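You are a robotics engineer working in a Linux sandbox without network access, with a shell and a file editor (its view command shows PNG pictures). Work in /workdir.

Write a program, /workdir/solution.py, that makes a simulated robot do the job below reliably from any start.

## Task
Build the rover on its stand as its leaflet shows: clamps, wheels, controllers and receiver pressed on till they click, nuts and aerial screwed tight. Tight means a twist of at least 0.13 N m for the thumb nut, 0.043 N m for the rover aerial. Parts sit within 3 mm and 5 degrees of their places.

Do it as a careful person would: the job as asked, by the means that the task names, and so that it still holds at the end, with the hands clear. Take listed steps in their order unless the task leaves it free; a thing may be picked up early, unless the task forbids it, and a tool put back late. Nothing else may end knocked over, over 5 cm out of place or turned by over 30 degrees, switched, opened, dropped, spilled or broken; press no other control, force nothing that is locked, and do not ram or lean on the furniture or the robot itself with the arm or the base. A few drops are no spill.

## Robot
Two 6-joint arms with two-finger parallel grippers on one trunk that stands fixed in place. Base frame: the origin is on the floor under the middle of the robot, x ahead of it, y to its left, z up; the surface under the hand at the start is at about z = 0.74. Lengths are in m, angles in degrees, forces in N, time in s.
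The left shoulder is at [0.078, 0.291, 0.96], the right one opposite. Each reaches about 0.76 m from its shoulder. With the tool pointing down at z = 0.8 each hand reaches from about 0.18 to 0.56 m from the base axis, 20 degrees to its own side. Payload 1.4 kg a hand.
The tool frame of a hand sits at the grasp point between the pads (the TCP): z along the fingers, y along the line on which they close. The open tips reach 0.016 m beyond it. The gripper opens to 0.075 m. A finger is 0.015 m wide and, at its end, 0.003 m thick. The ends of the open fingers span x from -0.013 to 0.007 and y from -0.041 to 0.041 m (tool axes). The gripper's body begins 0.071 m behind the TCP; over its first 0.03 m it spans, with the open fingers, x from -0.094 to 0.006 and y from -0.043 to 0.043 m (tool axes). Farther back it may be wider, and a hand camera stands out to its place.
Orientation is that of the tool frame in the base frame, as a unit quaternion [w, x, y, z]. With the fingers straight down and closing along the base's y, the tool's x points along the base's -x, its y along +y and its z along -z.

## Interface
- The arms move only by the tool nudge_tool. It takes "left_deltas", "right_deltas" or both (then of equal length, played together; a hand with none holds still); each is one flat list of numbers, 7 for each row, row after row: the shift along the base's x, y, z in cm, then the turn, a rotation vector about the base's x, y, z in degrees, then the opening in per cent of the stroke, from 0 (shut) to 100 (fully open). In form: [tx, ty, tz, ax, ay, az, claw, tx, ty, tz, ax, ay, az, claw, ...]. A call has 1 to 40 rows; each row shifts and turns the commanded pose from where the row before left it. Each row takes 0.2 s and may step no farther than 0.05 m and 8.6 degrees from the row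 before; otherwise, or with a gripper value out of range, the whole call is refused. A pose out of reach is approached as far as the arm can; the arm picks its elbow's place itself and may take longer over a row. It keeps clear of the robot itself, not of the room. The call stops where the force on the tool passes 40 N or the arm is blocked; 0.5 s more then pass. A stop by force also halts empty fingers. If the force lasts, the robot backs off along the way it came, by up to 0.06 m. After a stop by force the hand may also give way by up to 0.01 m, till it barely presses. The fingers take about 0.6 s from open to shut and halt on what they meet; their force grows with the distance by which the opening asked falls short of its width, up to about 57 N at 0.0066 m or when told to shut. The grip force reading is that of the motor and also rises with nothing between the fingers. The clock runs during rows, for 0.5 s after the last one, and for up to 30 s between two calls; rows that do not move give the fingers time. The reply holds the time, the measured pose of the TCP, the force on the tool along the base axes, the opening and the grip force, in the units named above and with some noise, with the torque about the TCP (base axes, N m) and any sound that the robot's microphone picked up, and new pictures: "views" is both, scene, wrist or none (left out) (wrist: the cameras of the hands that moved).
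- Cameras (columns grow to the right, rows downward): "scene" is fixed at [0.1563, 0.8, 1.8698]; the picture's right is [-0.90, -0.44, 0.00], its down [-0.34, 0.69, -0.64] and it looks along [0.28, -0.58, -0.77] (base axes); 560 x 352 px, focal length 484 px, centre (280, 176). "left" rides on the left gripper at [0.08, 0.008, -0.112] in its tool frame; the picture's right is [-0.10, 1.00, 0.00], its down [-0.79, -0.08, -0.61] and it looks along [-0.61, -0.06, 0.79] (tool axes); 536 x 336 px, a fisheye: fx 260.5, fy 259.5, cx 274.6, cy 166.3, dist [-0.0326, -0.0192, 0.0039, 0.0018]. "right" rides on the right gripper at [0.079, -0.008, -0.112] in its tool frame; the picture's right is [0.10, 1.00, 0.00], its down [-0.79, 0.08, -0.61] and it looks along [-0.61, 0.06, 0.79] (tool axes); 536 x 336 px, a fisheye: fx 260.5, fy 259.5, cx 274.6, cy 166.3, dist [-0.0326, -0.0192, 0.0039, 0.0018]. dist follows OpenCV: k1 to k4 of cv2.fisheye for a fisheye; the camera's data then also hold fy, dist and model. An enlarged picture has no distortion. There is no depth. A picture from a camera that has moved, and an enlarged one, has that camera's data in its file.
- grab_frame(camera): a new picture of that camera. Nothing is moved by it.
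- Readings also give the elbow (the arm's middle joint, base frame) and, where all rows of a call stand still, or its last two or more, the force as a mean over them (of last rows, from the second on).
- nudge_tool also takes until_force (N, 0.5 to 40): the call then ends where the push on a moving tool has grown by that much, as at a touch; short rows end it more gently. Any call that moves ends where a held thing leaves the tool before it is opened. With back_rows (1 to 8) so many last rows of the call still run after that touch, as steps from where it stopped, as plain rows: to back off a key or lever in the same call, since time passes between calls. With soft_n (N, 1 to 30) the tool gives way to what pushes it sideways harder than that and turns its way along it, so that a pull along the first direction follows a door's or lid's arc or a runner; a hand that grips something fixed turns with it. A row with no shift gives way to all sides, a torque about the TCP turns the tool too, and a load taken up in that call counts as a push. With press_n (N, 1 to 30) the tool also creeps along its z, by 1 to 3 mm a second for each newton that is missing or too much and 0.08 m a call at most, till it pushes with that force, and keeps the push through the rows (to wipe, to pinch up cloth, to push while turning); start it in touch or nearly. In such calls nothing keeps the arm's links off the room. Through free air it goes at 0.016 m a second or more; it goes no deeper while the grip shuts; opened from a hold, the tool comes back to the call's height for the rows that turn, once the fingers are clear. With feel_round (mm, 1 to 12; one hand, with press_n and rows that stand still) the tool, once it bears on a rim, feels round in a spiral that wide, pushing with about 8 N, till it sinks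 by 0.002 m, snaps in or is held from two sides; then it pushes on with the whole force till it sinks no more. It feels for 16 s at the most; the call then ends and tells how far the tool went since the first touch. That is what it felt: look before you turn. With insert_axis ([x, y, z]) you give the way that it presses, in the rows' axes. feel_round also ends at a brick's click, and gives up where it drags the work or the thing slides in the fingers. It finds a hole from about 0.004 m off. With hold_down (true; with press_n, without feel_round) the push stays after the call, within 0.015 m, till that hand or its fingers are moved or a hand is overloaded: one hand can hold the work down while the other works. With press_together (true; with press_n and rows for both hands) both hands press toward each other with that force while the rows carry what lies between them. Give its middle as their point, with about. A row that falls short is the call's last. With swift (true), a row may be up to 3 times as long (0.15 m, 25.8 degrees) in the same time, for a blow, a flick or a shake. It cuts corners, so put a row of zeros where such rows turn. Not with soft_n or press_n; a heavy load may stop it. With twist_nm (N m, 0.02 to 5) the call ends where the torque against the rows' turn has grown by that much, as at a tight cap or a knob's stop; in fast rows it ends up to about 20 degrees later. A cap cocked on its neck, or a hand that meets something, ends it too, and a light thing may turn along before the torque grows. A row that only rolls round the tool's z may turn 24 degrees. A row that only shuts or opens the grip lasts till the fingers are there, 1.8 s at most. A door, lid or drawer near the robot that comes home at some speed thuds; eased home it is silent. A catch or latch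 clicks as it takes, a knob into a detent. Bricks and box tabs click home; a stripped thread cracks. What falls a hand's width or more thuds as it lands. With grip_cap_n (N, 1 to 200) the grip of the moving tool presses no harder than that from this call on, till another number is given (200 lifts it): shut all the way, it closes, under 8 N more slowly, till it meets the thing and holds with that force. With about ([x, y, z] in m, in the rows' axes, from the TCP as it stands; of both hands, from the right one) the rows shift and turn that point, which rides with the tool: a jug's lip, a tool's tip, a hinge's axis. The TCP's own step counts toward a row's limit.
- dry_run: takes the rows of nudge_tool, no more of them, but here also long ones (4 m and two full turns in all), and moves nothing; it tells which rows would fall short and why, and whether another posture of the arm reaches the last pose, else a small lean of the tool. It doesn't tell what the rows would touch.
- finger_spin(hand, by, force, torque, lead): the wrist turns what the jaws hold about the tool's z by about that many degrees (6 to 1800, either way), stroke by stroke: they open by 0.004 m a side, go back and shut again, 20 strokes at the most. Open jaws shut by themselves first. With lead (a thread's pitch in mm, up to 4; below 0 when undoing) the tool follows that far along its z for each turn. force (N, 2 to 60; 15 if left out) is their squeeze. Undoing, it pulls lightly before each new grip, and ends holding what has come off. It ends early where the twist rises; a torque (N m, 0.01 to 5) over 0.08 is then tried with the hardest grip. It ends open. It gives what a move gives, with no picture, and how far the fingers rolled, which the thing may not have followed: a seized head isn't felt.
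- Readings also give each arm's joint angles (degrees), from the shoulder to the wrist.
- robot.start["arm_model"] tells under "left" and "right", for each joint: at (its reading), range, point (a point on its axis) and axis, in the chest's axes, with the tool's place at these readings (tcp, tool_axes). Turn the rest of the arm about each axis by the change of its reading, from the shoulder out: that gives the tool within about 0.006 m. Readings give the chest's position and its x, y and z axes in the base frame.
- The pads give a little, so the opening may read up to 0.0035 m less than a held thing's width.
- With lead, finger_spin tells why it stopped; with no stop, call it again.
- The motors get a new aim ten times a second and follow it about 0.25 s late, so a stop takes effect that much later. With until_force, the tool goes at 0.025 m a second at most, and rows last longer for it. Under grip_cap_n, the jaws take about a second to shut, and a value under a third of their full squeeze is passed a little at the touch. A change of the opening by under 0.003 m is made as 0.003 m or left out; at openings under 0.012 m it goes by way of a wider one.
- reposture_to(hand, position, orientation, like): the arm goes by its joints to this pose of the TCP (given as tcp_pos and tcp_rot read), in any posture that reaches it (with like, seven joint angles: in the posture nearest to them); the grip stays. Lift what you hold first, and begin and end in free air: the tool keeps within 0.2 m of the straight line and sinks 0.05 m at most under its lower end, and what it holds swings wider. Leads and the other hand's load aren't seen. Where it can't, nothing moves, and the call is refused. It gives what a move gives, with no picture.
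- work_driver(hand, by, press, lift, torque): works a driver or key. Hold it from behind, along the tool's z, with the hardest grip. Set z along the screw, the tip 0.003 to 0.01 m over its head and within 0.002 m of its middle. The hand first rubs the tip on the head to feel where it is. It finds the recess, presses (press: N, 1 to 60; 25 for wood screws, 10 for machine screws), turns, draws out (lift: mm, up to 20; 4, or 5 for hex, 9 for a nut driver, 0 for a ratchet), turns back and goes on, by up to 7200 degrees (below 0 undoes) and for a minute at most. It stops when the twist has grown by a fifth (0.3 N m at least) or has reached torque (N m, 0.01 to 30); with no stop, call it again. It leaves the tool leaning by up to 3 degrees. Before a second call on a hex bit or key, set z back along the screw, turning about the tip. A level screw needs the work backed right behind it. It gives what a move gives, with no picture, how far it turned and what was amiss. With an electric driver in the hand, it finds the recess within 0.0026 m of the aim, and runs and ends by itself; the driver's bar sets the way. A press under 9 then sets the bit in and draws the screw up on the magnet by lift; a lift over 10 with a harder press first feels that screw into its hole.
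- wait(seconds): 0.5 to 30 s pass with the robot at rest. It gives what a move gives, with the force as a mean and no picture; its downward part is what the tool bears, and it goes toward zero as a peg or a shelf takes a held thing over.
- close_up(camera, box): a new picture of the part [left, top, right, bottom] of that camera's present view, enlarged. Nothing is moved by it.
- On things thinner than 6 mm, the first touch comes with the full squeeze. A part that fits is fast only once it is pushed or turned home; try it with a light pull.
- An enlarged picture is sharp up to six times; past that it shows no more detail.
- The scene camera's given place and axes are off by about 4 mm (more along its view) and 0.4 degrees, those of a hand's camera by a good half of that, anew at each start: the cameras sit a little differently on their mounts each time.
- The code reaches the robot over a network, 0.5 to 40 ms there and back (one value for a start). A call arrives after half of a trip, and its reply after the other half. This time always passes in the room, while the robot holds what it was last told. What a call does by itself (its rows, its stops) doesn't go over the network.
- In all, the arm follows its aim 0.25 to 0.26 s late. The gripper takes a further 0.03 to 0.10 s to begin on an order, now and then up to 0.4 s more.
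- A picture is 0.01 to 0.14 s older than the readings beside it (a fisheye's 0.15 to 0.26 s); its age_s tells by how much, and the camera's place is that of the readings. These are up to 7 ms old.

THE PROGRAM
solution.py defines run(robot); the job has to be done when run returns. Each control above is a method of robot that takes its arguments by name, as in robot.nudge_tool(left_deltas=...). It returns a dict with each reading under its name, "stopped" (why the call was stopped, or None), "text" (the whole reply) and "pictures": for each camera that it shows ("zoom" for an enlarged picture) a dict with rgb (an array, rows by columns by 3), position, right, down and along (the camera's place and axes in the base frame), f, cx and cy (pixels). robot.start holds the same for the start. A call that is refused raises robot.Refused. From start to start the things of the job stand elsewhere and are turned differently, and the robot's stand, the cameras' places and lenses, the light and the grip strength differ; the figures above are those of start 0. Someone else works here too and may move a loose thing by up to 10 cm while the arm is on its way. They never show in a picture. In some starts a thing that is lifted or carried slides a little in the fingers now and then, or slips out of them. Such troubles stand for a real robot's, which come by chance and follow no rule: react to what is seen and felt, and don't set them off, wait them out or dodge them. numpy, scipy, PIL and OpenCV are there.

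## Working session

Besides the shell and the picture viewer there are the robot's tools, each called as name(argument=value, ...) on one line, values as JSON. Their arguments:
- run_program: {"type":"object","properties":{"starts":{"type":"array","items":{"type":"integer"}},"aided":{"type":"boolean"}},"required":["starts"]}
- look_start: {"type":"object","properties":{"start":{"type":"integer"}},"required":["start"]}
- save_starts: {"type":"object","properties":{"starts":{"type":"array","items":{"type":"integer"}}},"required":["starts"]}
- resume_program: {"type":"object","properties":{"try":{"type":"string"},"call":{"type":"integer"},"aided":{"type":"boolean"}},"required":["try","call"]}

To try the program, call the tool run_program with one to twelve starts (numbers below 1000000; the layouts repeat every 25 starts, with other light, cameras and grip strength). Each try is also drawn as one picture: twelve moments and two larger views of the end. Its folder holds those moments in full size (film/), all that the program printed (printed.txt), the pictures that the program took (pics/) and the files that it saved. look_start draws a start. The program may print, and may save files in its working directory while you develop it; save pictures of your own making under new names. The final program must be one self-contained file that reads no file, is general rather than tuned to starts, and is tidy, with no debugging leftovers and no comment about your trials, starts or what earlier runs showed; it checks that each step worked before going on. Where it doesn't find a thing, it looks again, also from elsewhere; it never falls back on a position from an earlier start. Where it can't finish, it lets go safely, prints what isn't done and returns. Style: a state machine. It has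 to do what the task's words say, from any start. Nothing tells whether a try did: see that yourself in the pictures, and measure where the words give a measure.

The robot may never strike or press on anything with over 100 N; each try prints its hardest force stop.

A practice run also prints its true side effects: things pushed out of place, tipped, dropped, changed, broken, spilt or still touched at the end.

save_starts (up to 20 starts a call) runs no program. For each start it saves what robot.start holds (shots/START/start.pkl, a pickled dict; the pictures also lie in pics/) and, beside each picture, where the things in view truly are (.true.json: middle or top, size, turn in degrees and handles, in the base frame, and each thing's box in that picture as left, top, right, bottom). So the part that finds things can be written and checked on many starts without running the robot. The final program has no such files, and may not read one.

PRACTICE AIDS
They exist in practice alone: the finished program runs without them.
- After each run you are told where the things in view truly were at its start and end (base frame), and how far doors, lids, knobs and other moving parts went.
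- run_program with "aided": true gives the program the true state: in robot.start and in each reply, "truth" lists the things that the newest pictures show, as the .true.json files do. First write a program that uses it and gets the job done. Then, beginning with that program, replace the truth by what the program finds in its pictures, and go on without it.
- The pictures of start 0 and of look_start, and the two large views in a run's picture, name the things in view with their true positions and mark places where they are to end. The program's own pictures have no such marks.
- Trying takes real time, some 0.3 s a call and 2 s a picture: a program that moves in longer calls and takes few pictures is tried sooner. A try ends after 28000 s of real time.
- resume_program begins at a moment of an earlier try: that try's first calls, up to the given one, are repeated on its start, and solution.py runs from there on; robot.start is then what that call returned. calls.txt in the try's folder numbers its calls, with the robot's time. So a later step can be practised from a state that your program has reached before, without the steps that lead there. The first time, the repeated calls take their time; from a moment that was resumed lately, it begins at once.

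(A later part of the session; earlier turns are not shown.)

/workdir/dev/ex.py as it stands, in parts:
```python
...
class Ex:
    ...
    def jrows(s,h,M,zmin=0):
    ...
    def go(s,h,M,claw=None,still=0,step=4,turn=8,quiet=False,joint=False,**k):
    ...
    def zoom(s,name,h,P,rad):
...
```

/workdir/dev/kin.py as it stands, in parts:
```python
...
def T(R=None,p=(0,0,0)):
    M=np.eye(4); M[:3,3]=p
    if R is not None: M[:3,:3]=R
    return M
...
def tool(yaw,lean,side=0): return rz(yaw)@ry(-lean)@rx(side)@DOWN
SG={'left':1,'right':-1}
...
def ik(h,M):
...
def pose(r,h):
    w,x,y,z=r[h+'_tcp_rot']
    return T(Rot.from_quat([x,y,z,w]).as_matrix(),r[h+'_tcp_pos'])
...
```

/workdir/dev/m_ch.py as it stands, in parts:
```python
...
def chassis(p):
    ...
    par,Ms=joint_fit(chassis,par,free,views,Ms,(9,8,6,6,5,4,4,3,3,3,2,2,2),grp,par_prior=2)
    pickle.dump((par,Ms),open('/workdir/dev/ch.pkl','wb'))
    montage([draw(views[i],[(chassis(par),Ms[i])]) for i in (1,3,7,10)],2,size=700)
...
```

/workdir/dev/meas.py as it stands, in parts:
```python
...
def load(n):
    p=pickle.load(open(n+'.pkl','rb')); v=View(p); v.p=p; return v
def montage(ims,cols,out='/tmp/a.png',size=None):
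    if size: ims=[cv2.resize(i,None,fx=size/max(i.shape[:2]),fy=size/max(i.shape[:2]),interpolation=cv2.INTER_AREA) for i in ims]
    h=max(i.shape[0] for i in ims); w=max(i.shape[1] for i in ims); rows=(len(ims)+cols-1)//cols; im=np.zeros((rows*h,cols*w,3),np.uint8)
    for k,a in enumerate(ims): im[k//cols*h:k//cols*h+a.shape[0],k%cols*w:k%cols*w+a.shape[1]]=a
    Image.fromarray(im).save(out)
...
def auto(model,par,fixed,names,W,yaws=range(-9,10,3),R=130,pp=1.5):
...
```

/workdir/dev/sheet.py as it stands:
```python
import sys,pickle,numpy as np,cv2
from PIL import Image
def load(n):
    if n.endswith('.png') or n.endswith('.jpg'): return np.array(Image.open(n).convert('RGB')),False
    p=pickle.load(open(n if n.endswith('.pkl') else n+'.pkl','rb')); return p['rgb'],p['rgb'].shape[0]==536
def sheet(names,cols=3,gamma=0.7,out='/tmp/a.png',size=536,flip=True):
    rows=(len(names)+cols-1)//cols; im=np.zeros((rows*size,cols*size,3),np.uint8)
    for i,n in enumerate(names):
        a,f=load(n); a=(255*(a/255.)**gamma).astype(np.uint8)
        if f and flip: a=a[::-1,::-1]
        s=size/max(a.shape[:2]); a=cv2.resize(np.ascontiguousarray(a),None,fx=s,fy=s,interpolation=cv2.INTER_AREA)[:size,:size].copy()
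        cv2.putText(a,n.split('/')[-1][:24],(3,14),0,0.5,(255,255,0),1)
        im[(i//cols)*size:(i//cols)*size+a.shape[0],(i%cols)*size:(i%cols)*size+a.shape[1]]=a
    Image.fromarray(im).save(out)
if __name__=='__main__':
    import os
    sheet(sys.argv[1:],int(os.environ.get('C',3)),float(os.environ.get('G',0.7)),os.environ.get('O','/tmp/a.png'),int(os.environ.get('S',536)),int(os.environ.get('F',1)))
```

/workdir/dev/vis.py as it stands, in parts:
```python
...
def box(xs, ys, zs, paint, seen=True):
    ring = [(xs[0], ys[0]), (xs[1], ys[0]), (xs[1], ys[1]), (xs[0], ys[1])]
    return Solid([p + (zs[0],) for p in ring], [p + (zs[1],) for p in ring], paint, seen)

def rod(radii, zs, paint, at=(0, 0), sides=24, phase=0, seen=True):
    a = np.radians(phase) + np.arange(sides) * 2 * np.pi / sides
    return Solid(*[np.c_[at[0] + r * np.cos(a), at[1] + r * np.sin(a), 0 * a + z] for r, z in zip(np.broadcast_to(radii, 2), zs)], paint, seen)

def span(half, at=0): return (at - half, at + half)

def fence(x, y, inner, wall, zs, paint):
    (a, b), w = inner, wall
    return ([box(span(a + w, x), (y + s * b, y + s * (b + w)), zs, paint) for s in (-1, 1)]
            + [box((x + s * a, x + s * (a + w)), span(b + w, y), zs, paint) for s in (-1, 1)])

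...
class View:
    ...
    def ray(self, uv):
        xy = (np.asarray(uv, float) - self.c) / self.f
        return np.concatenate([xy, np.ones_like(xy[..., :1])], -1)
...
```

View /tmp/a.png

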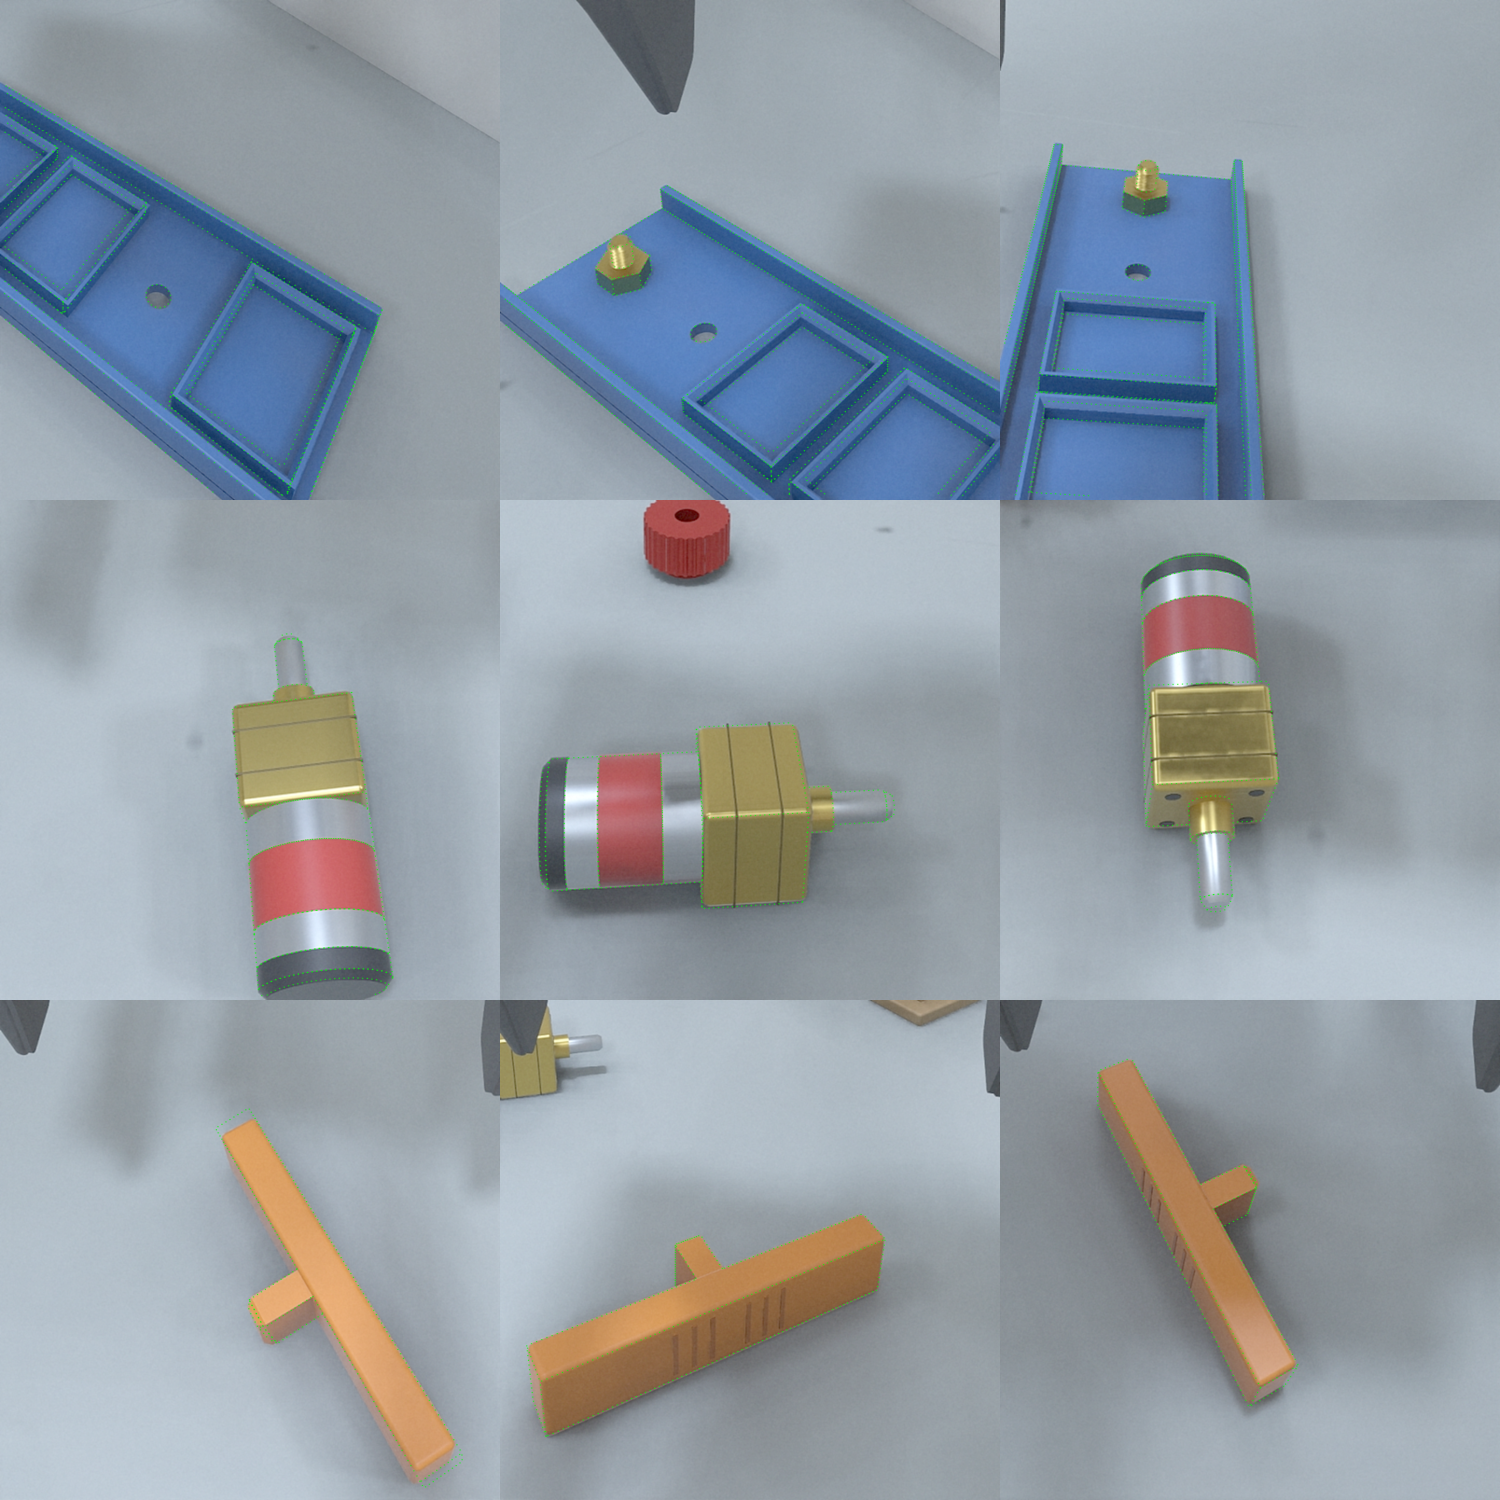

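```bash
cd /workdir/dev; cat > /tmp/m4.py <<'EOF'
import sys; sys.path.insert(0,'/workdir/dev')
from meas import *
os.chdir('/workdir/runs/006_start7')
def G(p): return type('P',(),p)
ims=[]
def ctrl(p):
    g=G(p); return [box(span(g.a),span(g.b),(0,g.h),'red'),box(span(g.ha),span(g.hb),(g.h,g.h1),'steel')]+[box(span(g.t,(g.ha-g.t)*k/3.5),span(g.hb),(g.h1,g.H),'steel') for k in np.arange(-3.5,4)]
p,i=auto(ctrl,dict(a=15.5,b=10.7,h=6.5,ha=13.5,hb=9,h1=8,t=0.5,H=17),['a'],['ctrl0','ctrl1','ctrl2'],T(rz(-155),(0.422,-0.281,0.74)),yaws=(0,)); ims+=i[:2]
def rx_(p):
    g=G(p); return [box(span(g.a),span(g.b),(0,g.h),'dark'),box((g.l0,g.l1),span(g.lb),(g.h,g.h+0.02),'white')]
def hit(n,a,b,z,s=400):
    v=load(n); r=v.pose[:3,:3]@v.ray((535-a%s*536/s,535-b%s*536/s)); return v.pose[:3,3]+r*(z-v.pose[2,3])/r[2]
A=hit('rx2',490,560,0.752); B=hit('rx2',488,722,0.752); print(A,B)
yaw=np.degrees(np.arctan2(*(B-A)[1::-1])); c=(A+B)/2; c[2]=0.74
p,i=auto(rx_,dict(a=17,b=10.6,h=13,l0=-15.5,l1=5,lb=9),['a'],['rx0','rx1','rx2'],T(rz(yaw),c),yaws=range(-6,7,3)); ims+=i[1:]
def aer(p):
    g=G(p); return [box(span(g.P),span(g.P),(0,g.t),'wood')]+fence(0,0,(g.i,g.i),g.w,(g.t,g.hf),'wood')+[rod(g.r,(g.t,g.z1),'black'),rod((g.r,g.r1),(g.z1,g.z2),'black'),rod((g.r1,g.r2),(g.z2,g.z3),'black'),rod((g.r2,g.r2*0.5),(g.z3,g.z3+2),'black')]
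A=hit('aer1',1357,648,0.743); B=hit('aer1',1487,650,0.743); C_=hit('aer1',1483,539,0.743); print(A,B,C_,np.linalg.norm(A-B))
yaw=np.degrees(np.arctan2(*(B-A)[1::-1])); c=(A+C_)/2; c[2]=0.74
p,i=auto(aer,dict(P=20,t=3,i=7,w=4.5,hf=14,r=6,z1=28,z2=33,r1=4,r2=3.3,z3=66),['P'],['aer0','aer1','aer2'],T(rz(yaw),c),yaws=range(-6,7,3),pp=3); ims+=i
def wheel(p):
    g=G(p); return [rod(g.R,span(g.w),'black',sides=48),rod(g.r,span(g.w+0.05),'yellow',sides=36),rod(g.hr,(-g.w-0.1,0),'hole')]
p,i=auto(wheel,dict(R=27.3,w=10,r=17.5,hr=3.5),['w'],['wheel0','wheel1','wheel2'],T(rz(177)@rx(90),(0.478,0.083,0.772)),yaws=(0,),R=60); ims+=[i[0],i[2]]
def sock(p):
    g=G(p); return [box(span(g.A),(s*g.b,s*g.B),(0,g.h),'wood') for s in (-1,1)]+[box((s*g.a,s*g.A),span(g.B),(0,g.h),'wood') for s in (-1,1)]
A=hit('rackl1',1022,985,0.757); B=hit('rackl1',1086,948,0.757); C_=hit('rackl1',1025,877,0.757); print(A,B,C_,np.linalg.norm(A-B),np.linalg.norm(C_-B))
yaw=np.degrees(np.arctan2(*(C_-B)[1::-1])); c=(A+C_)/2; c[2]=0.745
p,i=auto(sock,dict(A=14,B=9.5,a=8,b=3.7,h=12),['a'],['rackl0','rackl1','rackl2'],T(rz(yaw),c),yaws=range(-6,7,3),R=60); ims+=i[1:2]
def nut(p):
    g=G(p); return [rod(g.r,(0,g.h),'red'),rod(g.hr,(1,g.h+0.02),'hole')]
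p,i=auto(nut,dict(r=9.9,h=12,hr=2.8),['r'],['../005_start7/nut0','../005_start7/nut2'],T(None,(0.54,-0.345,0.74)),yaws=(0,),R=250); ims+=i
montage(ims,4,size=400)
EOF
python3 /tmp/m4.py
```

```text
b=10.89 h=7.09 ha=13.44 hb=9.86 h1=8.71 t=0.47 H=16.38 [0.9, 0.89, 0.86]
[ 0.36 -0.14  0.75] [ 0.38 -0.17  0.75]
b=10.89 h=12.31 l0=-15.01 l1=6.05 lb=8.94 [1.0, 0.77, 0.97]
[0.46 0.27 0.74] [0.45 0.23 0.74] [0.49 0.22 0.74] 0.04374324108249906
t=2.69 i=7.79 w=4.40 hf=13.88 r=6.14 z1=28.05 z2=32.15 r1=5.70 r2=3.66 z3=64.30 [0.74, 0.52, 0.61]
R=26.81 r=19.19 hr=3.35 [0.6, 0.68, 0.4]
[0.54 0.11 0.76] [0.54 0.09 0.76] [0.57 0.09 0.76] 0.02185369500222137 0.032716555962443036
A=13.28 B=9.72 b=4.43 h=11.65 [0.9, 0.87, 0.84]
h=12.55 hr=2.85 [0.67, 0.6]
```

View /tmp/a.png

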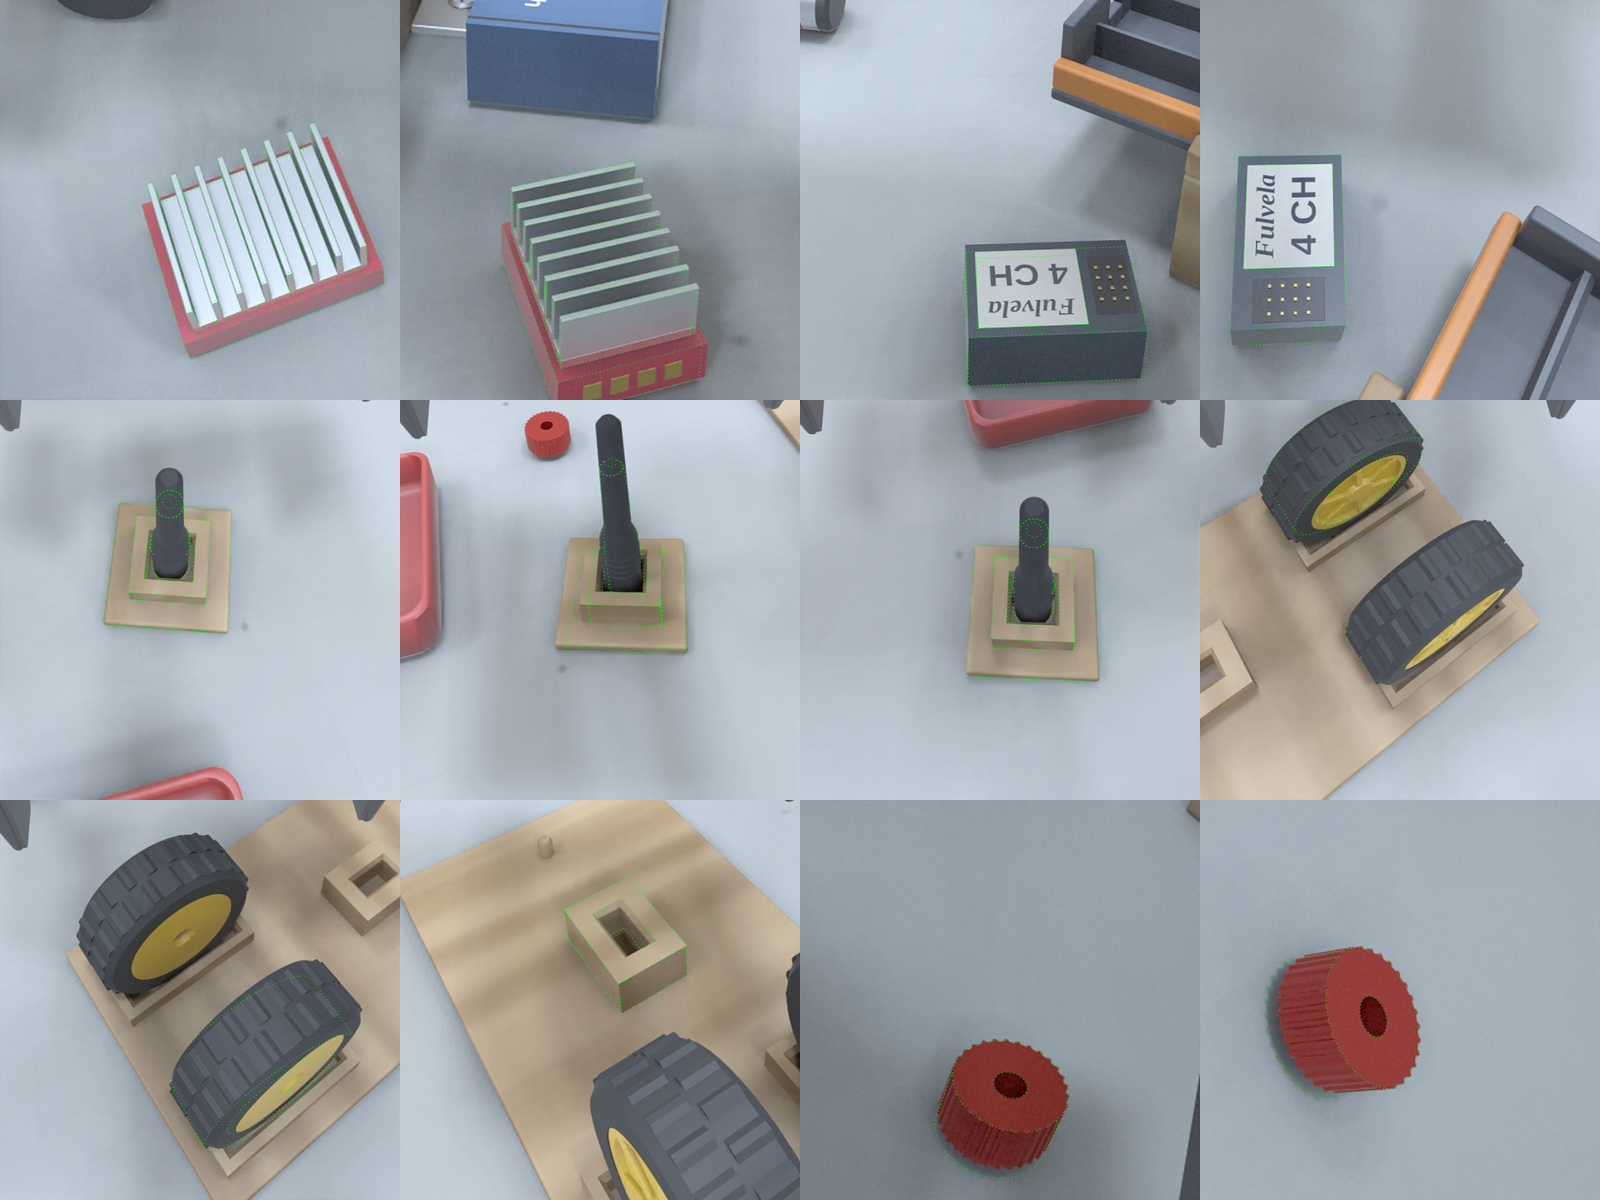

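```bash
cd /workdir
cat > /workdir/solution.py <<'EOF'
import sys; sys.path.insert(0,'/workdir/dev')
from ex import *
import cv2
def run(robot):
    t0=time.time(); print('start',time.strftime('%X'))
    e=Ex(robot)
    rows={h:e.jrows(h,T(tool(75*SG[h],0),(0.06+0.2*0.26,SG[h]*(0.3+0.2*0.966),1.0))) for h in SG}
    n=max(len(r) for r in rows.values())
    e.r=robot.nudge_tool(**{h+'_deltas':r+[0,0,0,0,0,0,100]*((n-len(r))//7+1) for h,r in rows.items()},views='scene')
    print(e.r['stopped'],[pose(e.r,h)[:3,3]-e.cmd[h][:3,3] for h in SG])
    p=e.r['pictures']['scene']; pickle.dump(dict(p),open('scene.pkl','wb'))
    xs=np.arange(0.35,0.80,0.002); ys=np.arange(-0.35,0.2,0.002); X,Y=np.meshgrid(xs,ys,indexing='ij')
    P=np.stack([X,Y,X*0+0.777],-1)-p['position']; z=P@p['along']
    im=cv2.remap(p['rgb'],(P@p['right']/z*p['f']+p['cx']).astype('f4'),(P@p['down']/z*p['f']+p['cy']).astype('f4'),1).max(2).astype('f4')
    dark=(im<0.65*np.median(im)).astype('f4'); S=2*cv2.blur(dark,(52,90))-cv2.blur(dark,(70,110))
    i,j=np.unravel_index(S.argmax(),S.shape); C=np.array([xs[i],ys[j],0.7725]); print('chassis',C*1000)
    e.zoom('sc_ch','scene',C,0.09)
    for i in range(3):
        for j in range(2):
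            box=[i*187,j*117+0,i*187+187,j*117+117]
    k=0
    for y in (-0.6,-0.28,0.04,0.36):
        e.zoom('tile%d'%k,'scene',np.array([0.53,y,0.74]),0.24); k+=1
    k=0
    def shot(h,M):
        nonlocal k
        q,m,jm=ik(h,M)
        if m<0.002 or jm<1: return
        e.go(h,M,still=2,quiet=True,joint=True)
        e.zoom('cal%02d'%k,h,C+(0,0,0.01),0.085); k+=1
    for h in ('right','left'):
        s=-SG[h]
        for yaw,lean,side,d in [(0,35,0,(-.04,0,.1)),(0,50,0,(0.03,0,.08)),(0,20,0,(-.06,-.02,.09)),(40,35,0,(-.02,0,.09)),(-25,35,0,(-.03,0,.09)),(90,15,-35,(-.02,-.02,.1)),(-85,0,35,(-.02,0,.1)),(80,30,0,(-.05,-.02,.1)),(0,35,0,(-.04,0,.1))]:
            shot(h,T(tool(yaw*s,lean,side*s),C+np.array(d)*(1,s,1)))
        if h=='right':
            M=e.cmd[h].copy()
            for d in [(0,.006,0),(0,0,0),(0,-.006,0),(0,0,0),(0,0,-.01),(0,0,0),(.01,0,0),(0,0,0)]: shot(h,T(None,d)@M)
        e.go(h,T(tool(30*SG[h],0),(0.25,0.42*SG[h],1.0)),joint=True,quiet=True)
    print(e.r['t'],time.time()-t0,time.strftime('%X'))
EOF
```

```text
(no output)
```

run_program(starts=[1,2,4,6])

```text
start 1: the program ran to its end; ended at 58 s after 44 calls; force stops 0; side effects: none; picture: runs/007_start1/film.png
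truly, at the start (base frame, m): gear motor middle [0.467, 0.073, 0.75], turned 119.0 degrees; gear motor middle [0.53, -0.193, 0.75], turned 94.0 degrees; gear motor middle [0.583, 0.169, 0.75], turned 126.0 degrees; gear motor middle [0.686, -0.209, 0.75], turned 80.0 degrees; rover battery middle [0.449, -0.057, 0.749], turned 16.0 degrees; rover deck middle [0.64, -0.509, 0.747], turned 143.0 degrees; rover wheel middle [0.54, 0.243, 0.772], turned 113.0 degrees; rover wheel middle [0.53, -0.311, 0.772], turned 115.0 degrees; rover wheel middle [0.54, 0.295, 0.772], turned 113.0 degrees; rover wheel middle [0.538, -0.362, 0.772], turned 115.0 degrees; motor clamp middle [0.743, 0.216, 0.748], turned -43.0 degrees; thumb nut middle [0.425, 0.236, 0.746], turned 87.0 degrees; motor clamp middle [0.436, -0.195, 0.748], turned -36.0 degrees; thumb nut middle [0.611, -0.23, 0.746], turned 81.0 degrees; motor controller middle [0.53, -0.122, 0.748], turned 26.0 degrees; motor controller middle [0.353, -0.164, 0.748], turned 24.0 degrees
truly, at the end (base frame, m): gear motor middle [0.467, 0.073, 0.75], turned 119.0 degrees; gear motor middle [0.53, -0.193, 0.75], turned 94.0 degrees; gear motor middle [0.583, 0.169, 0.75], turned 126.0 degrees; gear motor middle [0.686, -0.209, 0.75], turned 80.0 degrees; rover battery middle [0.449, -0.057, 0.749], turned 16.0 degrees; rover deck middle [0.64, -0.509, 0.747], turned 143.0 degrees; rover wheel middle [0.54, 0.243, 0.772], turned 113.0 degrees; rover wheel middle [0.53, -0.311, 0.772], turned 115.0 degrees; rover wheel middle [0.54, 0.295, 0.772], turned 113.0 degrees; rover wheel middle [0.538, -0.362, 0.772], turned 115.0 degrees; motor clamp middle [0.743, 0.216, 0.748], turned -43.0 degrees; thumb nut middle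 [0.425, 0.236, 0.746], turned 87.0 degrees; motor clamp middle [0.436, -0.195, 0.748], turned -36.0 degrees; thumb nut middle [0.611, -0.23, 0.746], turned 81.0 degrees; motor controller middle [0.53, -0.122, 0.748], turned 26.0 degrees; motor controller middle [0.353, -0.164, 0.748], turned 24.0 degrees
start 20:24:01
None [array([0., 0., 0.]), array([-0., -0., -0.])]
chassis [608.  -28.  772.5]
57.6 84.29339170455933 20:25:25

start 2: the program ran to its end; ended at 58 s after 44 calls; force stops 0; side effects: none; picture: runs/007_start2/film.png
truly, at the start (base frame, m): gear motor middle [0.478, 0.09, 0.75], turned 60.0 degrees; gear motor middle [0.463, -0.251, 0.75], turned 81.0 degrees; gear motor middle [0.532, 0.097, 0.75], turned 98.0 degrees; gear motor middle [0.627, -0.216, 0.75], turned 100.0 degrees; rover battery middle [0.474, -0.019, 0.749], turned 60.0 degrees; rover deck middle [0.738, -0.524, 0.747], turned -142.0 degrees; rover wheel middle [0.514, 0.189, 0.772], turned 112.0 degrees; rover wheel middle [0.528, -0.326, 0.772], turned 106.0 degrees; rover wheel middle [0.516, 0.241, 0.772], turned 112.0 degrees; rover wheel middle [0.529, -0.378, 0.772], turned 106.0 degrees; motor clamp middle [0.331, 0.207, 0.748], turned -106.0 degrees; thumb nut middle [0.459, 0.425, 0.746], turned 83.0 degrees; motor clamp middle [0.543, -0.228, 0.748], turned 136.0 degrees; thumb nut middle [0.422, -0.401, 0.746], turned -178.0 degrees; motor controller middle [0.672, 0.099, 0.748], turned 136.0 degrees; motor controller middle [0.709, -0.278, 0.748], turned -32.0 degrees
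truly, at the end (base frame, m): gear motor middle [0.478, 0.09, 0.75], turned 60.0 degrees; gear motor middle [0.463, -0.251, 0.75], turned 81.0 degrees; gear motor middle [0.532, 0.097, 0.75], turned 98.0 degrees; gear motor middle [0.627, -0.216, 0.75], turned 100.0 degrees; rover battery middle [0.474, -0.019, 0.749], turned 60.0 degrees; rover deck middle [0.738, -0.524, 0.747], turned -142.0 degrees; rover wheel middle [0.514, 0.189, 0.772], turned 112.0 degrees; rover wheel middle [0.528, -0.326, 0.772], turned 106.0 degrees; rover wheel middle [0.516, 0.241, 0.772], turned 112.0 degrees; rover wheel middle [0.529, -0.378, 0.772], turned 106.0 degrees; motor clamp middle [0.331, 0.207, 0.748], turned -106.0 degrees; thumb nut middle [0.459, 0.425, 0.746], turned 83.0 degrees; motor clamp middle [0.543, -0.228, 0.748], turned 136.0 degrees; thumb nut middle [0.422, -0.401, 0.746], turned -178.0 degrees; motor controller middle [0.672, 0.099, 0.748], turned 136.0 degrees; motor controller middle [0.709, -0.278, 0.748], turned -32.0 degrees
start 20:24:02
None [array([-0.,  0.,  0.]), array([ 0., -0.,  0.])]
chassis [594.  -80.  772.5]
57.7 86.42815685272217 20:25:28

start 4: the program ran to its end; ended at 51 s after 48 calls; force stops 0; side effects: none; picture: runs/007_start4/film.png
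truly, at the start (base frame, m): gear motor middle [0.424, 0.116, 0.75], turned 88.0 degrees; gear motor middle [0.574, -0.158, 0.75], turned 83.0 degrees; gear motor middle [0.517, 0.161, 0.75], turned 107.0 degrees; gear motor middle [0.507, -0.172, 0.75], turned 63.0 degrees; rover battery middle [0.622, 0.163, 0.749], turned 60.0 degrees; rover deck middle [0.585, -0.388, 0.747], turned -97.0 degrees; rover wheel middle [0.507, 0.292, 0.772], turned 116.0 degrees; rover wheel middle [0.495, -0.257, 0.772], turned 105.0 degrees; rover wheel middle [0.504, 0.344, 0.772], turned 116.0 degrees; rover wheel middle [0.494, -0.309, 0.772], turned 105.0 degrees; motor clamp middle [0.72, 0.424, 0.748], turned -152.0 degrees; thumb nut middle [0.359, 0.347, 0.746], turned -83.0 degrees; motor clamp middle [0.319, -0.202, 0.748], turned 87.0 degrees; thumb nut middle [0.561, -0.507, 0.746], turned -117.0 degrees; motor controller middle [0.371, -0.354, 0.748], turned 104.0 degrees; motor controller middle [0.659, -0.18, 0.748], turned 118.0 degrees
truly, at the end (base frame, m): gear motor middle [0.424, 0.116, 0.75], turned 88.0 degrees; gear motor middle [0.574, -0.158, 0.75], turned 83.0 degrees; gear motor middle [0.517, 0.161, 0.75], turned 107.0 degrees; gear motor middle [0.507, -0.172, 0.75], turned 63.0 degrees; rover battery middle [0.622, 0.163, 0.749], turned 60.0 degrees; rover deck middle [0.585, -0.388, 0.747], turned -97.0 degrees; rover wheel middle [0.507, 0.292, 0.772], turned 116.0 degrees; rover wheel middle [0.495, -0.257, 0.772], turned 105.0 degrees; rover wheel middle [0.504, 0.344, 0.772], turned 116.0 degrees; rover wheel middle [0.494, -0.309, 0.772], turned 105.0 degrees; motor clamp middle [0.72, 0.424, 0.748], turned -152.0 degrees; thumb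 nut middle [0.359, 0.347, 0.746], turned -83.0 degrees; motor clamp middle [0.319, -0.202, 0.748], turned 87.0 degrees; thumb nut middle [0.561, -0.507, 0.746], turned -117.0 degrees; motor controller middle [0.371, -0.354, 0.748], turned 104.0 degrees; motor controller middle [0.659, -0.18, 0.748], turned 118.0 degrees
16.   772.5]
r t 5.4 err [64.1 12.6 -6.3] [-16.14   0.91  21.58] F [1.9, 0.9, -0.1] [0.02, 0.01, -0.06] g 0.0749 0.1 None 
r t 6.8 err [66.8 16.5 -4. ] [-21.37   0.09  17.09] F [-0.2, 0.7, 1.1] [0.01, 0.01, -0.01] g 0.0749 0.0 None 
r t 8.6 err [62.9 14.5 -8.1] [-10.42   1.13  25.77] F [-0.3, 0.1, -0.9] [0.01, -0.05, -0.01] g 0.0749 0.0 None 
r t 10.8 err [62.7 13.2 -6.2] [-13.13  -9.79  21.85] F [1.6, 0.4, -0.6] [-0.03, 0.03, -0.03] g 0.0749 0.0 None 
r t 13.6 err [63.3 12.9 -5.6] [-14.25   7.47  22.14] F [-0.9, -1.1, 0.6] [-0.01, 0.0, 0.02] g 0.0749 0.2 None 
r t 17.2 err [63.2 13.4 -6.6] [-16.31  -6.24  21.28] F [-1.0, -1.2, 1.1] [0.02, 0.06, 0.04] g 0.0749 0.0 None 
r t 22.2 err [64.  13.4 -4.8] [-15.46  -0.45  22.94] F [-2.3, -0.8, -0.4] [-0.02, -0.04, 0.04] g 0.0749 0.1 None 
r t 27.4 err [64.7 14.  -5.9] [ -3.33 -14.2   23.3 ] F [-1.2, 0.5, -1.1] [-0.06, -0.01, -0.03] g 0.0749 0.0 None 
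r t 30.6 err [65.7 13.8 -4. ] [-16.07   0.25  22.11] F [0.7, -0.8, 0.1] [0.01, 0.04, -0.01] g 0.0749 0.0 None 
r t 31.8 err [63.7 13.4 -5.7] [-16.1    0.51  22.21] F [-1.9, -0.9, -0.7] [0.04, 0.02, 0.04] g 0.0749 0.1 None 
r t 33.0 err [64.4 14.  -4.9] [-16.29   0.51  22.03] F [1.3, 0.5, 0.9] [-0.01, 0.01, -0.01] g 0.0749 0.1 None 
r t 34.1 err [63.4 13.7 -5.8] [-16.44   0.73  22.12] F [1.9, 1.4, -0.4] [-0.02, -0.01, -0.03] g 0.0749 0.0 None 
r t 35.3 err [62.5 12.  -6.1] [-16.21   0.62  22.18] F [-1.7, -0.7, -0.4] [0.01, 0.03, -0.01] g 0.0749 0.1 None 
r t 36.5 err [63.3 13.1 -3.9] [-16.17   0.4   22.06] F [0.2, -0.6, 0.9] [-0.02, 0.02, 0.03] g 0.0749 0.0 None 
r t 37.7 err [61.5 12.4 -7.1] [-16.22   0.84  22.2 ] F [0.3, -0.8, -1.0] [0.04, 0.0, 0.02] g 0.0749 0.0 None 
r t 38.9 err [62.9 13.7 -4.9] [-16.22   0.36  22.19] F [-3.9, -1.8, -1.6] [0.02, -0.05, 0.02] g 0.0749 0.1 None 
r t 40.1 err [64.3 12.3 -7. ] [-16.22   0.73  22.19] F [1.7, 0.3, -0.4] [0.01, 0.0, 0.03] g 0.0749 0.1 None 
r t 41.9 err [64.5 15.7 -4.7] [-0.83  0.94 27.36] F [1.5, 0.7, -0.1] [-0.11, -0.01, 0.04] g 0.0749 0.1 None 
l t 45.9 err [236.3 518.8  99.6] [17.46 12.87 34.2 ] F [-1.7, 0.1, 2.0] [-0.03, 0.03, -0.01] g 0.0749 0.0 None 
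l t 48.3 err [234.3 520.6  92.2] [  3.83 -13.97  38.79] F [3.2, -0.9, 0.3] [0.0, 0.01, 0.0] g 0.0749 0.1 None 
l t 50.3 err [233.2 518.9  93.6] [23.8  -3.6  33.75] F [-2.2, -0.1, -0.9] [0.03, 0.01, 0.03] g 0.0749 0.0 None 
l t 51.3 err [315.3 -64.5 -37.7] [ 12.58  -9.78 -74.  ] F [2.9, 0.4, -0.3] [-0.05, 0.08, 0.02] g 0.0749 0.1 None 
51.3 81.83524179458618 20:25:24

start 6: the program ran to its end; ended at 46 s after 42 calls; force stops 0; side effects: none; picture: runs/007_start6/film.png
truly, at the start (base frame, m): gear motor middle [0.351, -0.107, 0.75], turned 74.0 degrees; gear motor middle [0.472, -0.299, 0.75], turned 98.0 degrees; gear motor middle [0.458, -0.051, 0.75], turned 127.0 degrees; gear motor middle [0.575, -0.363, 0.75], turned 84.0 degrees; rover battery middle [0.346, 0.23, 0.749], turned 137.0 degrees; rover deck middle [0.627, -0.612, 0.747], turned -95.0 degrees; rover wheel middle [0.49, 0.093, 0.772], turned 113.0 degrees; rover wheel middle [0.547, -0.445, 0.772], turned 101.0 degrees; rover wheel middle [0.49, 0.145, 0.772], turned 113.0 degrees; rover wheel middle [0.543, -0.497, 0.772], turned 101.0 degrees; motor clamp middle [0.58, -0.071, 0.748], turned -179.0 degrees; thumb nut middle [0.52, 0.008, 0.746], turned -119.0 degrees; motor clamp middle [0.667, -0.226, 0.748], turned 107.0 degrees; thumb nut middle [0.305, -0.379, 0.746], turned 132.0 degrees; motor controller middle [0.403, -0.424, 0.748], turned 4.0 degrees; motor controller middle [0.398, -0.28, 0.748], turned 135.0 degrees
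truly, at the end (base frame, m): gear motor middle [0.351, -0.107, 0.75], turned 74.0 degrees; gear motor middle [0.472, -0.299, 0.75], turned 98.0 degrees; gear motor middle [0.458, -0.051, 0.75], turned 127.0 degrees; gear motor middle [0.575, -0.363, 0.75], turned 84.0 degrees; rover battery middle [0.346, 0.23, 0.749], turned 137.0 degrees; rover deck middle [0.627, -0.612, 0.747], turned -95.0 degrees; rover wheel middle [0.49, 0.093, 0.772], turned 113.0 degrees; rover wheel middle [0.547, -0.445, 0.772], turned 101.0 degrees; rover wheel middle [0.49, 0.145, 0.772], turned 113.0 degrees; rover wheel middle [0.543, -0.497, 0.772], turned 101.0 degrees; motor clamp middle [0.58, -0.071, 0.748], turned -179.0 degrees; thumb nut middle [0.52, 0.008, 0.746], turned -119.0 degrees; motor clamp middle [0.667, -0.226, 0.748], turned 107.0 degrees; thumb nut middle [0.305, -0.379, 0.746], turned 132.0 degrees; motor controller middle [0.403, -0.424, 0.748], turned 4.0 degrees; motor controller middle [0.398, -0.28, 0.748], turned 135.0 degrees
start 20:24:02
None [array([0., 0., 0.]), array([ 0., -0., -0.])]
chassis [ 550.  -162.   772.5]
46.1 72.6026508808136 20:25:15
```

```bash
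cd /workdir/runs; ls; cat 00[7-9]*/printed.txt 010*/printed.txt
```

```text
002_start1
003_start0
004_start7
005_start7
006_start7
007_start1
007_start2
007_start4
007_start6
start 20:24:01
None [array([0., 0., 0.]), array([-0., -0., -0.])]
chassis [608.  -28.  772.5]
57.6 84.29339170455933 20:25:25
start 20:24:02
None [array([-0.,  0.,  0.]), array([ 0., -0.,  0.])]
chassis [594.  -80.  772.5]
57.7 86.42815685272217 20:25:28
start 20:24:02
stopped in row 8 (right hand): the arm was blocked; the commanded pose is now the measured one [array([ 0.1 , -0.04,  0.  ]), array([ 0.06,  0.02, -0.  ])]
chassis [ 350.  -216.   772.5]
r t 5.4 err [64.1 12.6 -6.3] [-16.14   0.91  21.58] F [1.9, 0.9, -0.1] [0.02, 0.01, -0.06] g 0.0749 0.1 None 
r t 6.8 err [66.8 16.5 -4. ] [-21.37   0.09  17.09] F [-0.2, 0.7, 1.1] [0.01, 0.01, -0.01] g 0.0749 0.0 None 
r t 8.6 err [62.9 14.5 -8.1] [-10.42   1.13  25.77] F [-0.3, 0.1, -0.9] [0.01, -0.05, -0.01] g 0.0749 0.0 None 
r t 10.8 err [62.7 13.2 -6.2] [-13.13  -9.79  21.85] F [1.6, 0.4, -0.6] [-0.03, 0.03, -0.03] g 0.0749 0.0 None 
r t 13.6 err [63.3 12.9 -5.6] [-14.25   7.47  22.14] F [-0.9, -1.1, 0.6] [-0.01, 0.0, 0.02] g 0.0749 0.2 None 
r t 17.2 err [63.2 13.4 -6.6] [-16.31  -6.24  21.28] F [-1.0, -1.2, 1.1] [0.02, 0.06, 0.04] g 0.0749 0.0 None 
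r t 22.2 err [64.  13.4 -4.8] [-15.46  -0.45  22.94] F [-2.3, -0.8, -0.4] [-0.02, -0.04, 0.04] g 0.0749 0.1 None 
r t 27.4 err [64.7 14.  -5.9] [ -3.33 -14.2   23.3 ] F [-1.2, 0.5, -1.1] [-0.06, -0.01, -0.03] g 0.0749 0.0 None 
r t 30.6 err [65.7 13.8 -4. ] [-16.07   0.25  22.11] F [0.7, -0.8, 0.1] [0.01, 0.04, -0.01] g 0.0749 0.0 None 
r t 31.8 err [63.7 13.4 -5.7] [-16.1    0.51  22.21] F [-1.9, -0.9, -0.7] [0.04, 0.02, 0.04] g 0.0749 0.1 None 
r t 33.0 err [64.4 14.  -4.9] [-16.29   0.51  22.03] F [1.3, 0.5, 0.9] [-0.01, 0.01, -0.01] g 0.0749 0.1 None 
r t 34.1 err [63.4 13.7 -5.8] [-16.44   0.73  22.12] F [1.9, 1.4, -0.4] [-0.02, -0.01, -0.03] g 0.0749 0.0 None 
r t 35.3 err [62.5 12.  -6.1] [-16.21   0.62  22.18] F [-1.7, -0.7, -0.4] [0.01, 0.03, -0.01] g 0.0749 0.1 None 
r t 36.5 err [63.3 13.1 -3.9] [-16.17   0.4   22.06] F [0.2, -0.6, 0.9] [-0.02, 0.02, 0.03] g 0.0749 0.0 None 
r t 37.7 err [61.5 12.4 -7.1] [-16.22   0.84  22.2 ] F [0.3, -0.8, -1.0] [0.04, 0.0, 0.02] g 0.0749 0.0 None 
r t 38.9 err [62.9 13.7 -4.9] [-16.22   0.36  22.19] F [-3.9, -1.8, -1.6] [0.02, -0.05, 0.02] g 0.0749 0.1 None 
r t 40.1 err [64.3 12.3 -7. ] [-16.22   0.73  22.19] F [1.7, 0.3, -0.4] [0.01, 0.0, 0.03] g 0.0749 0.1 None 
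r t 41.9 err [64.5 15.7 -4.7] [-0.83  0.94 27.36] F [1.5, 0.7, -0.1] [-0.11, -0.01, 0.04] g 0.0749 0.1 None 
l t 45.9 err [236.3 518.8  99.6] [17.46 12.87 34.2 ] F [-1.7, 0.1, 2.0] [-0.03, 0.03, -0.01] g 0.0749 0.0 None 
l t 48.3 err [234.3 520.6  92.2] [  3.83 -13.97  38.79] F [3.2, -0.9, 0.3] [0.0, 0.01, 0.0] g 0.0749 0.1 None 
l t 50.3 err [233.2 518.9  93.6] [23.8  -3.6  33.75] F [-2.2, -0.1, -0.9] [0.03, 0.01, 0.03] g 0.0749 0.0 None 
l t 51.3 err [315.3 -64.5 -37.7] [ 12.58  -9.78 -74.  ] F [2.9, 0.4, -0.3] [-0.05, 0.08, 0.02] g 0.0749 0.1 None 
51.3 81.83524179458618 20:25:24
start 20:24:02
None [array([0., 0., 0.]), array([ 0., -0., -0.])]
chassis [ 550.  -162.   772.5]
46.1 72.6026508808136 20:25:15cat: '010*/printed.txt': No such file or directory
```

```bash
cd /workdir/runs; ls 007_start4/film | head -3; F=0 S=560 G=0.8 python3 /workdir/dev/sheet.py 007_start4/pics/000_scene.png 007_start4/scene 007_start4/pics/000_right.png 007_start1/scene 007_start1/tile1 007_start1/tile2 007_start6/scene 007_start6/tile0 007_start6/tile3; python3 -c "
from PIL import Image; import numpy as np
a=np.array(Image.open('/tmp/a.png')); Image.fromarray(np.vstack([a[i*560:i*560+352] for i in range(3)])).save('/tmp/a.png')"
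```

```text
00_0s.png
01_2s.png
02_9s.png
```

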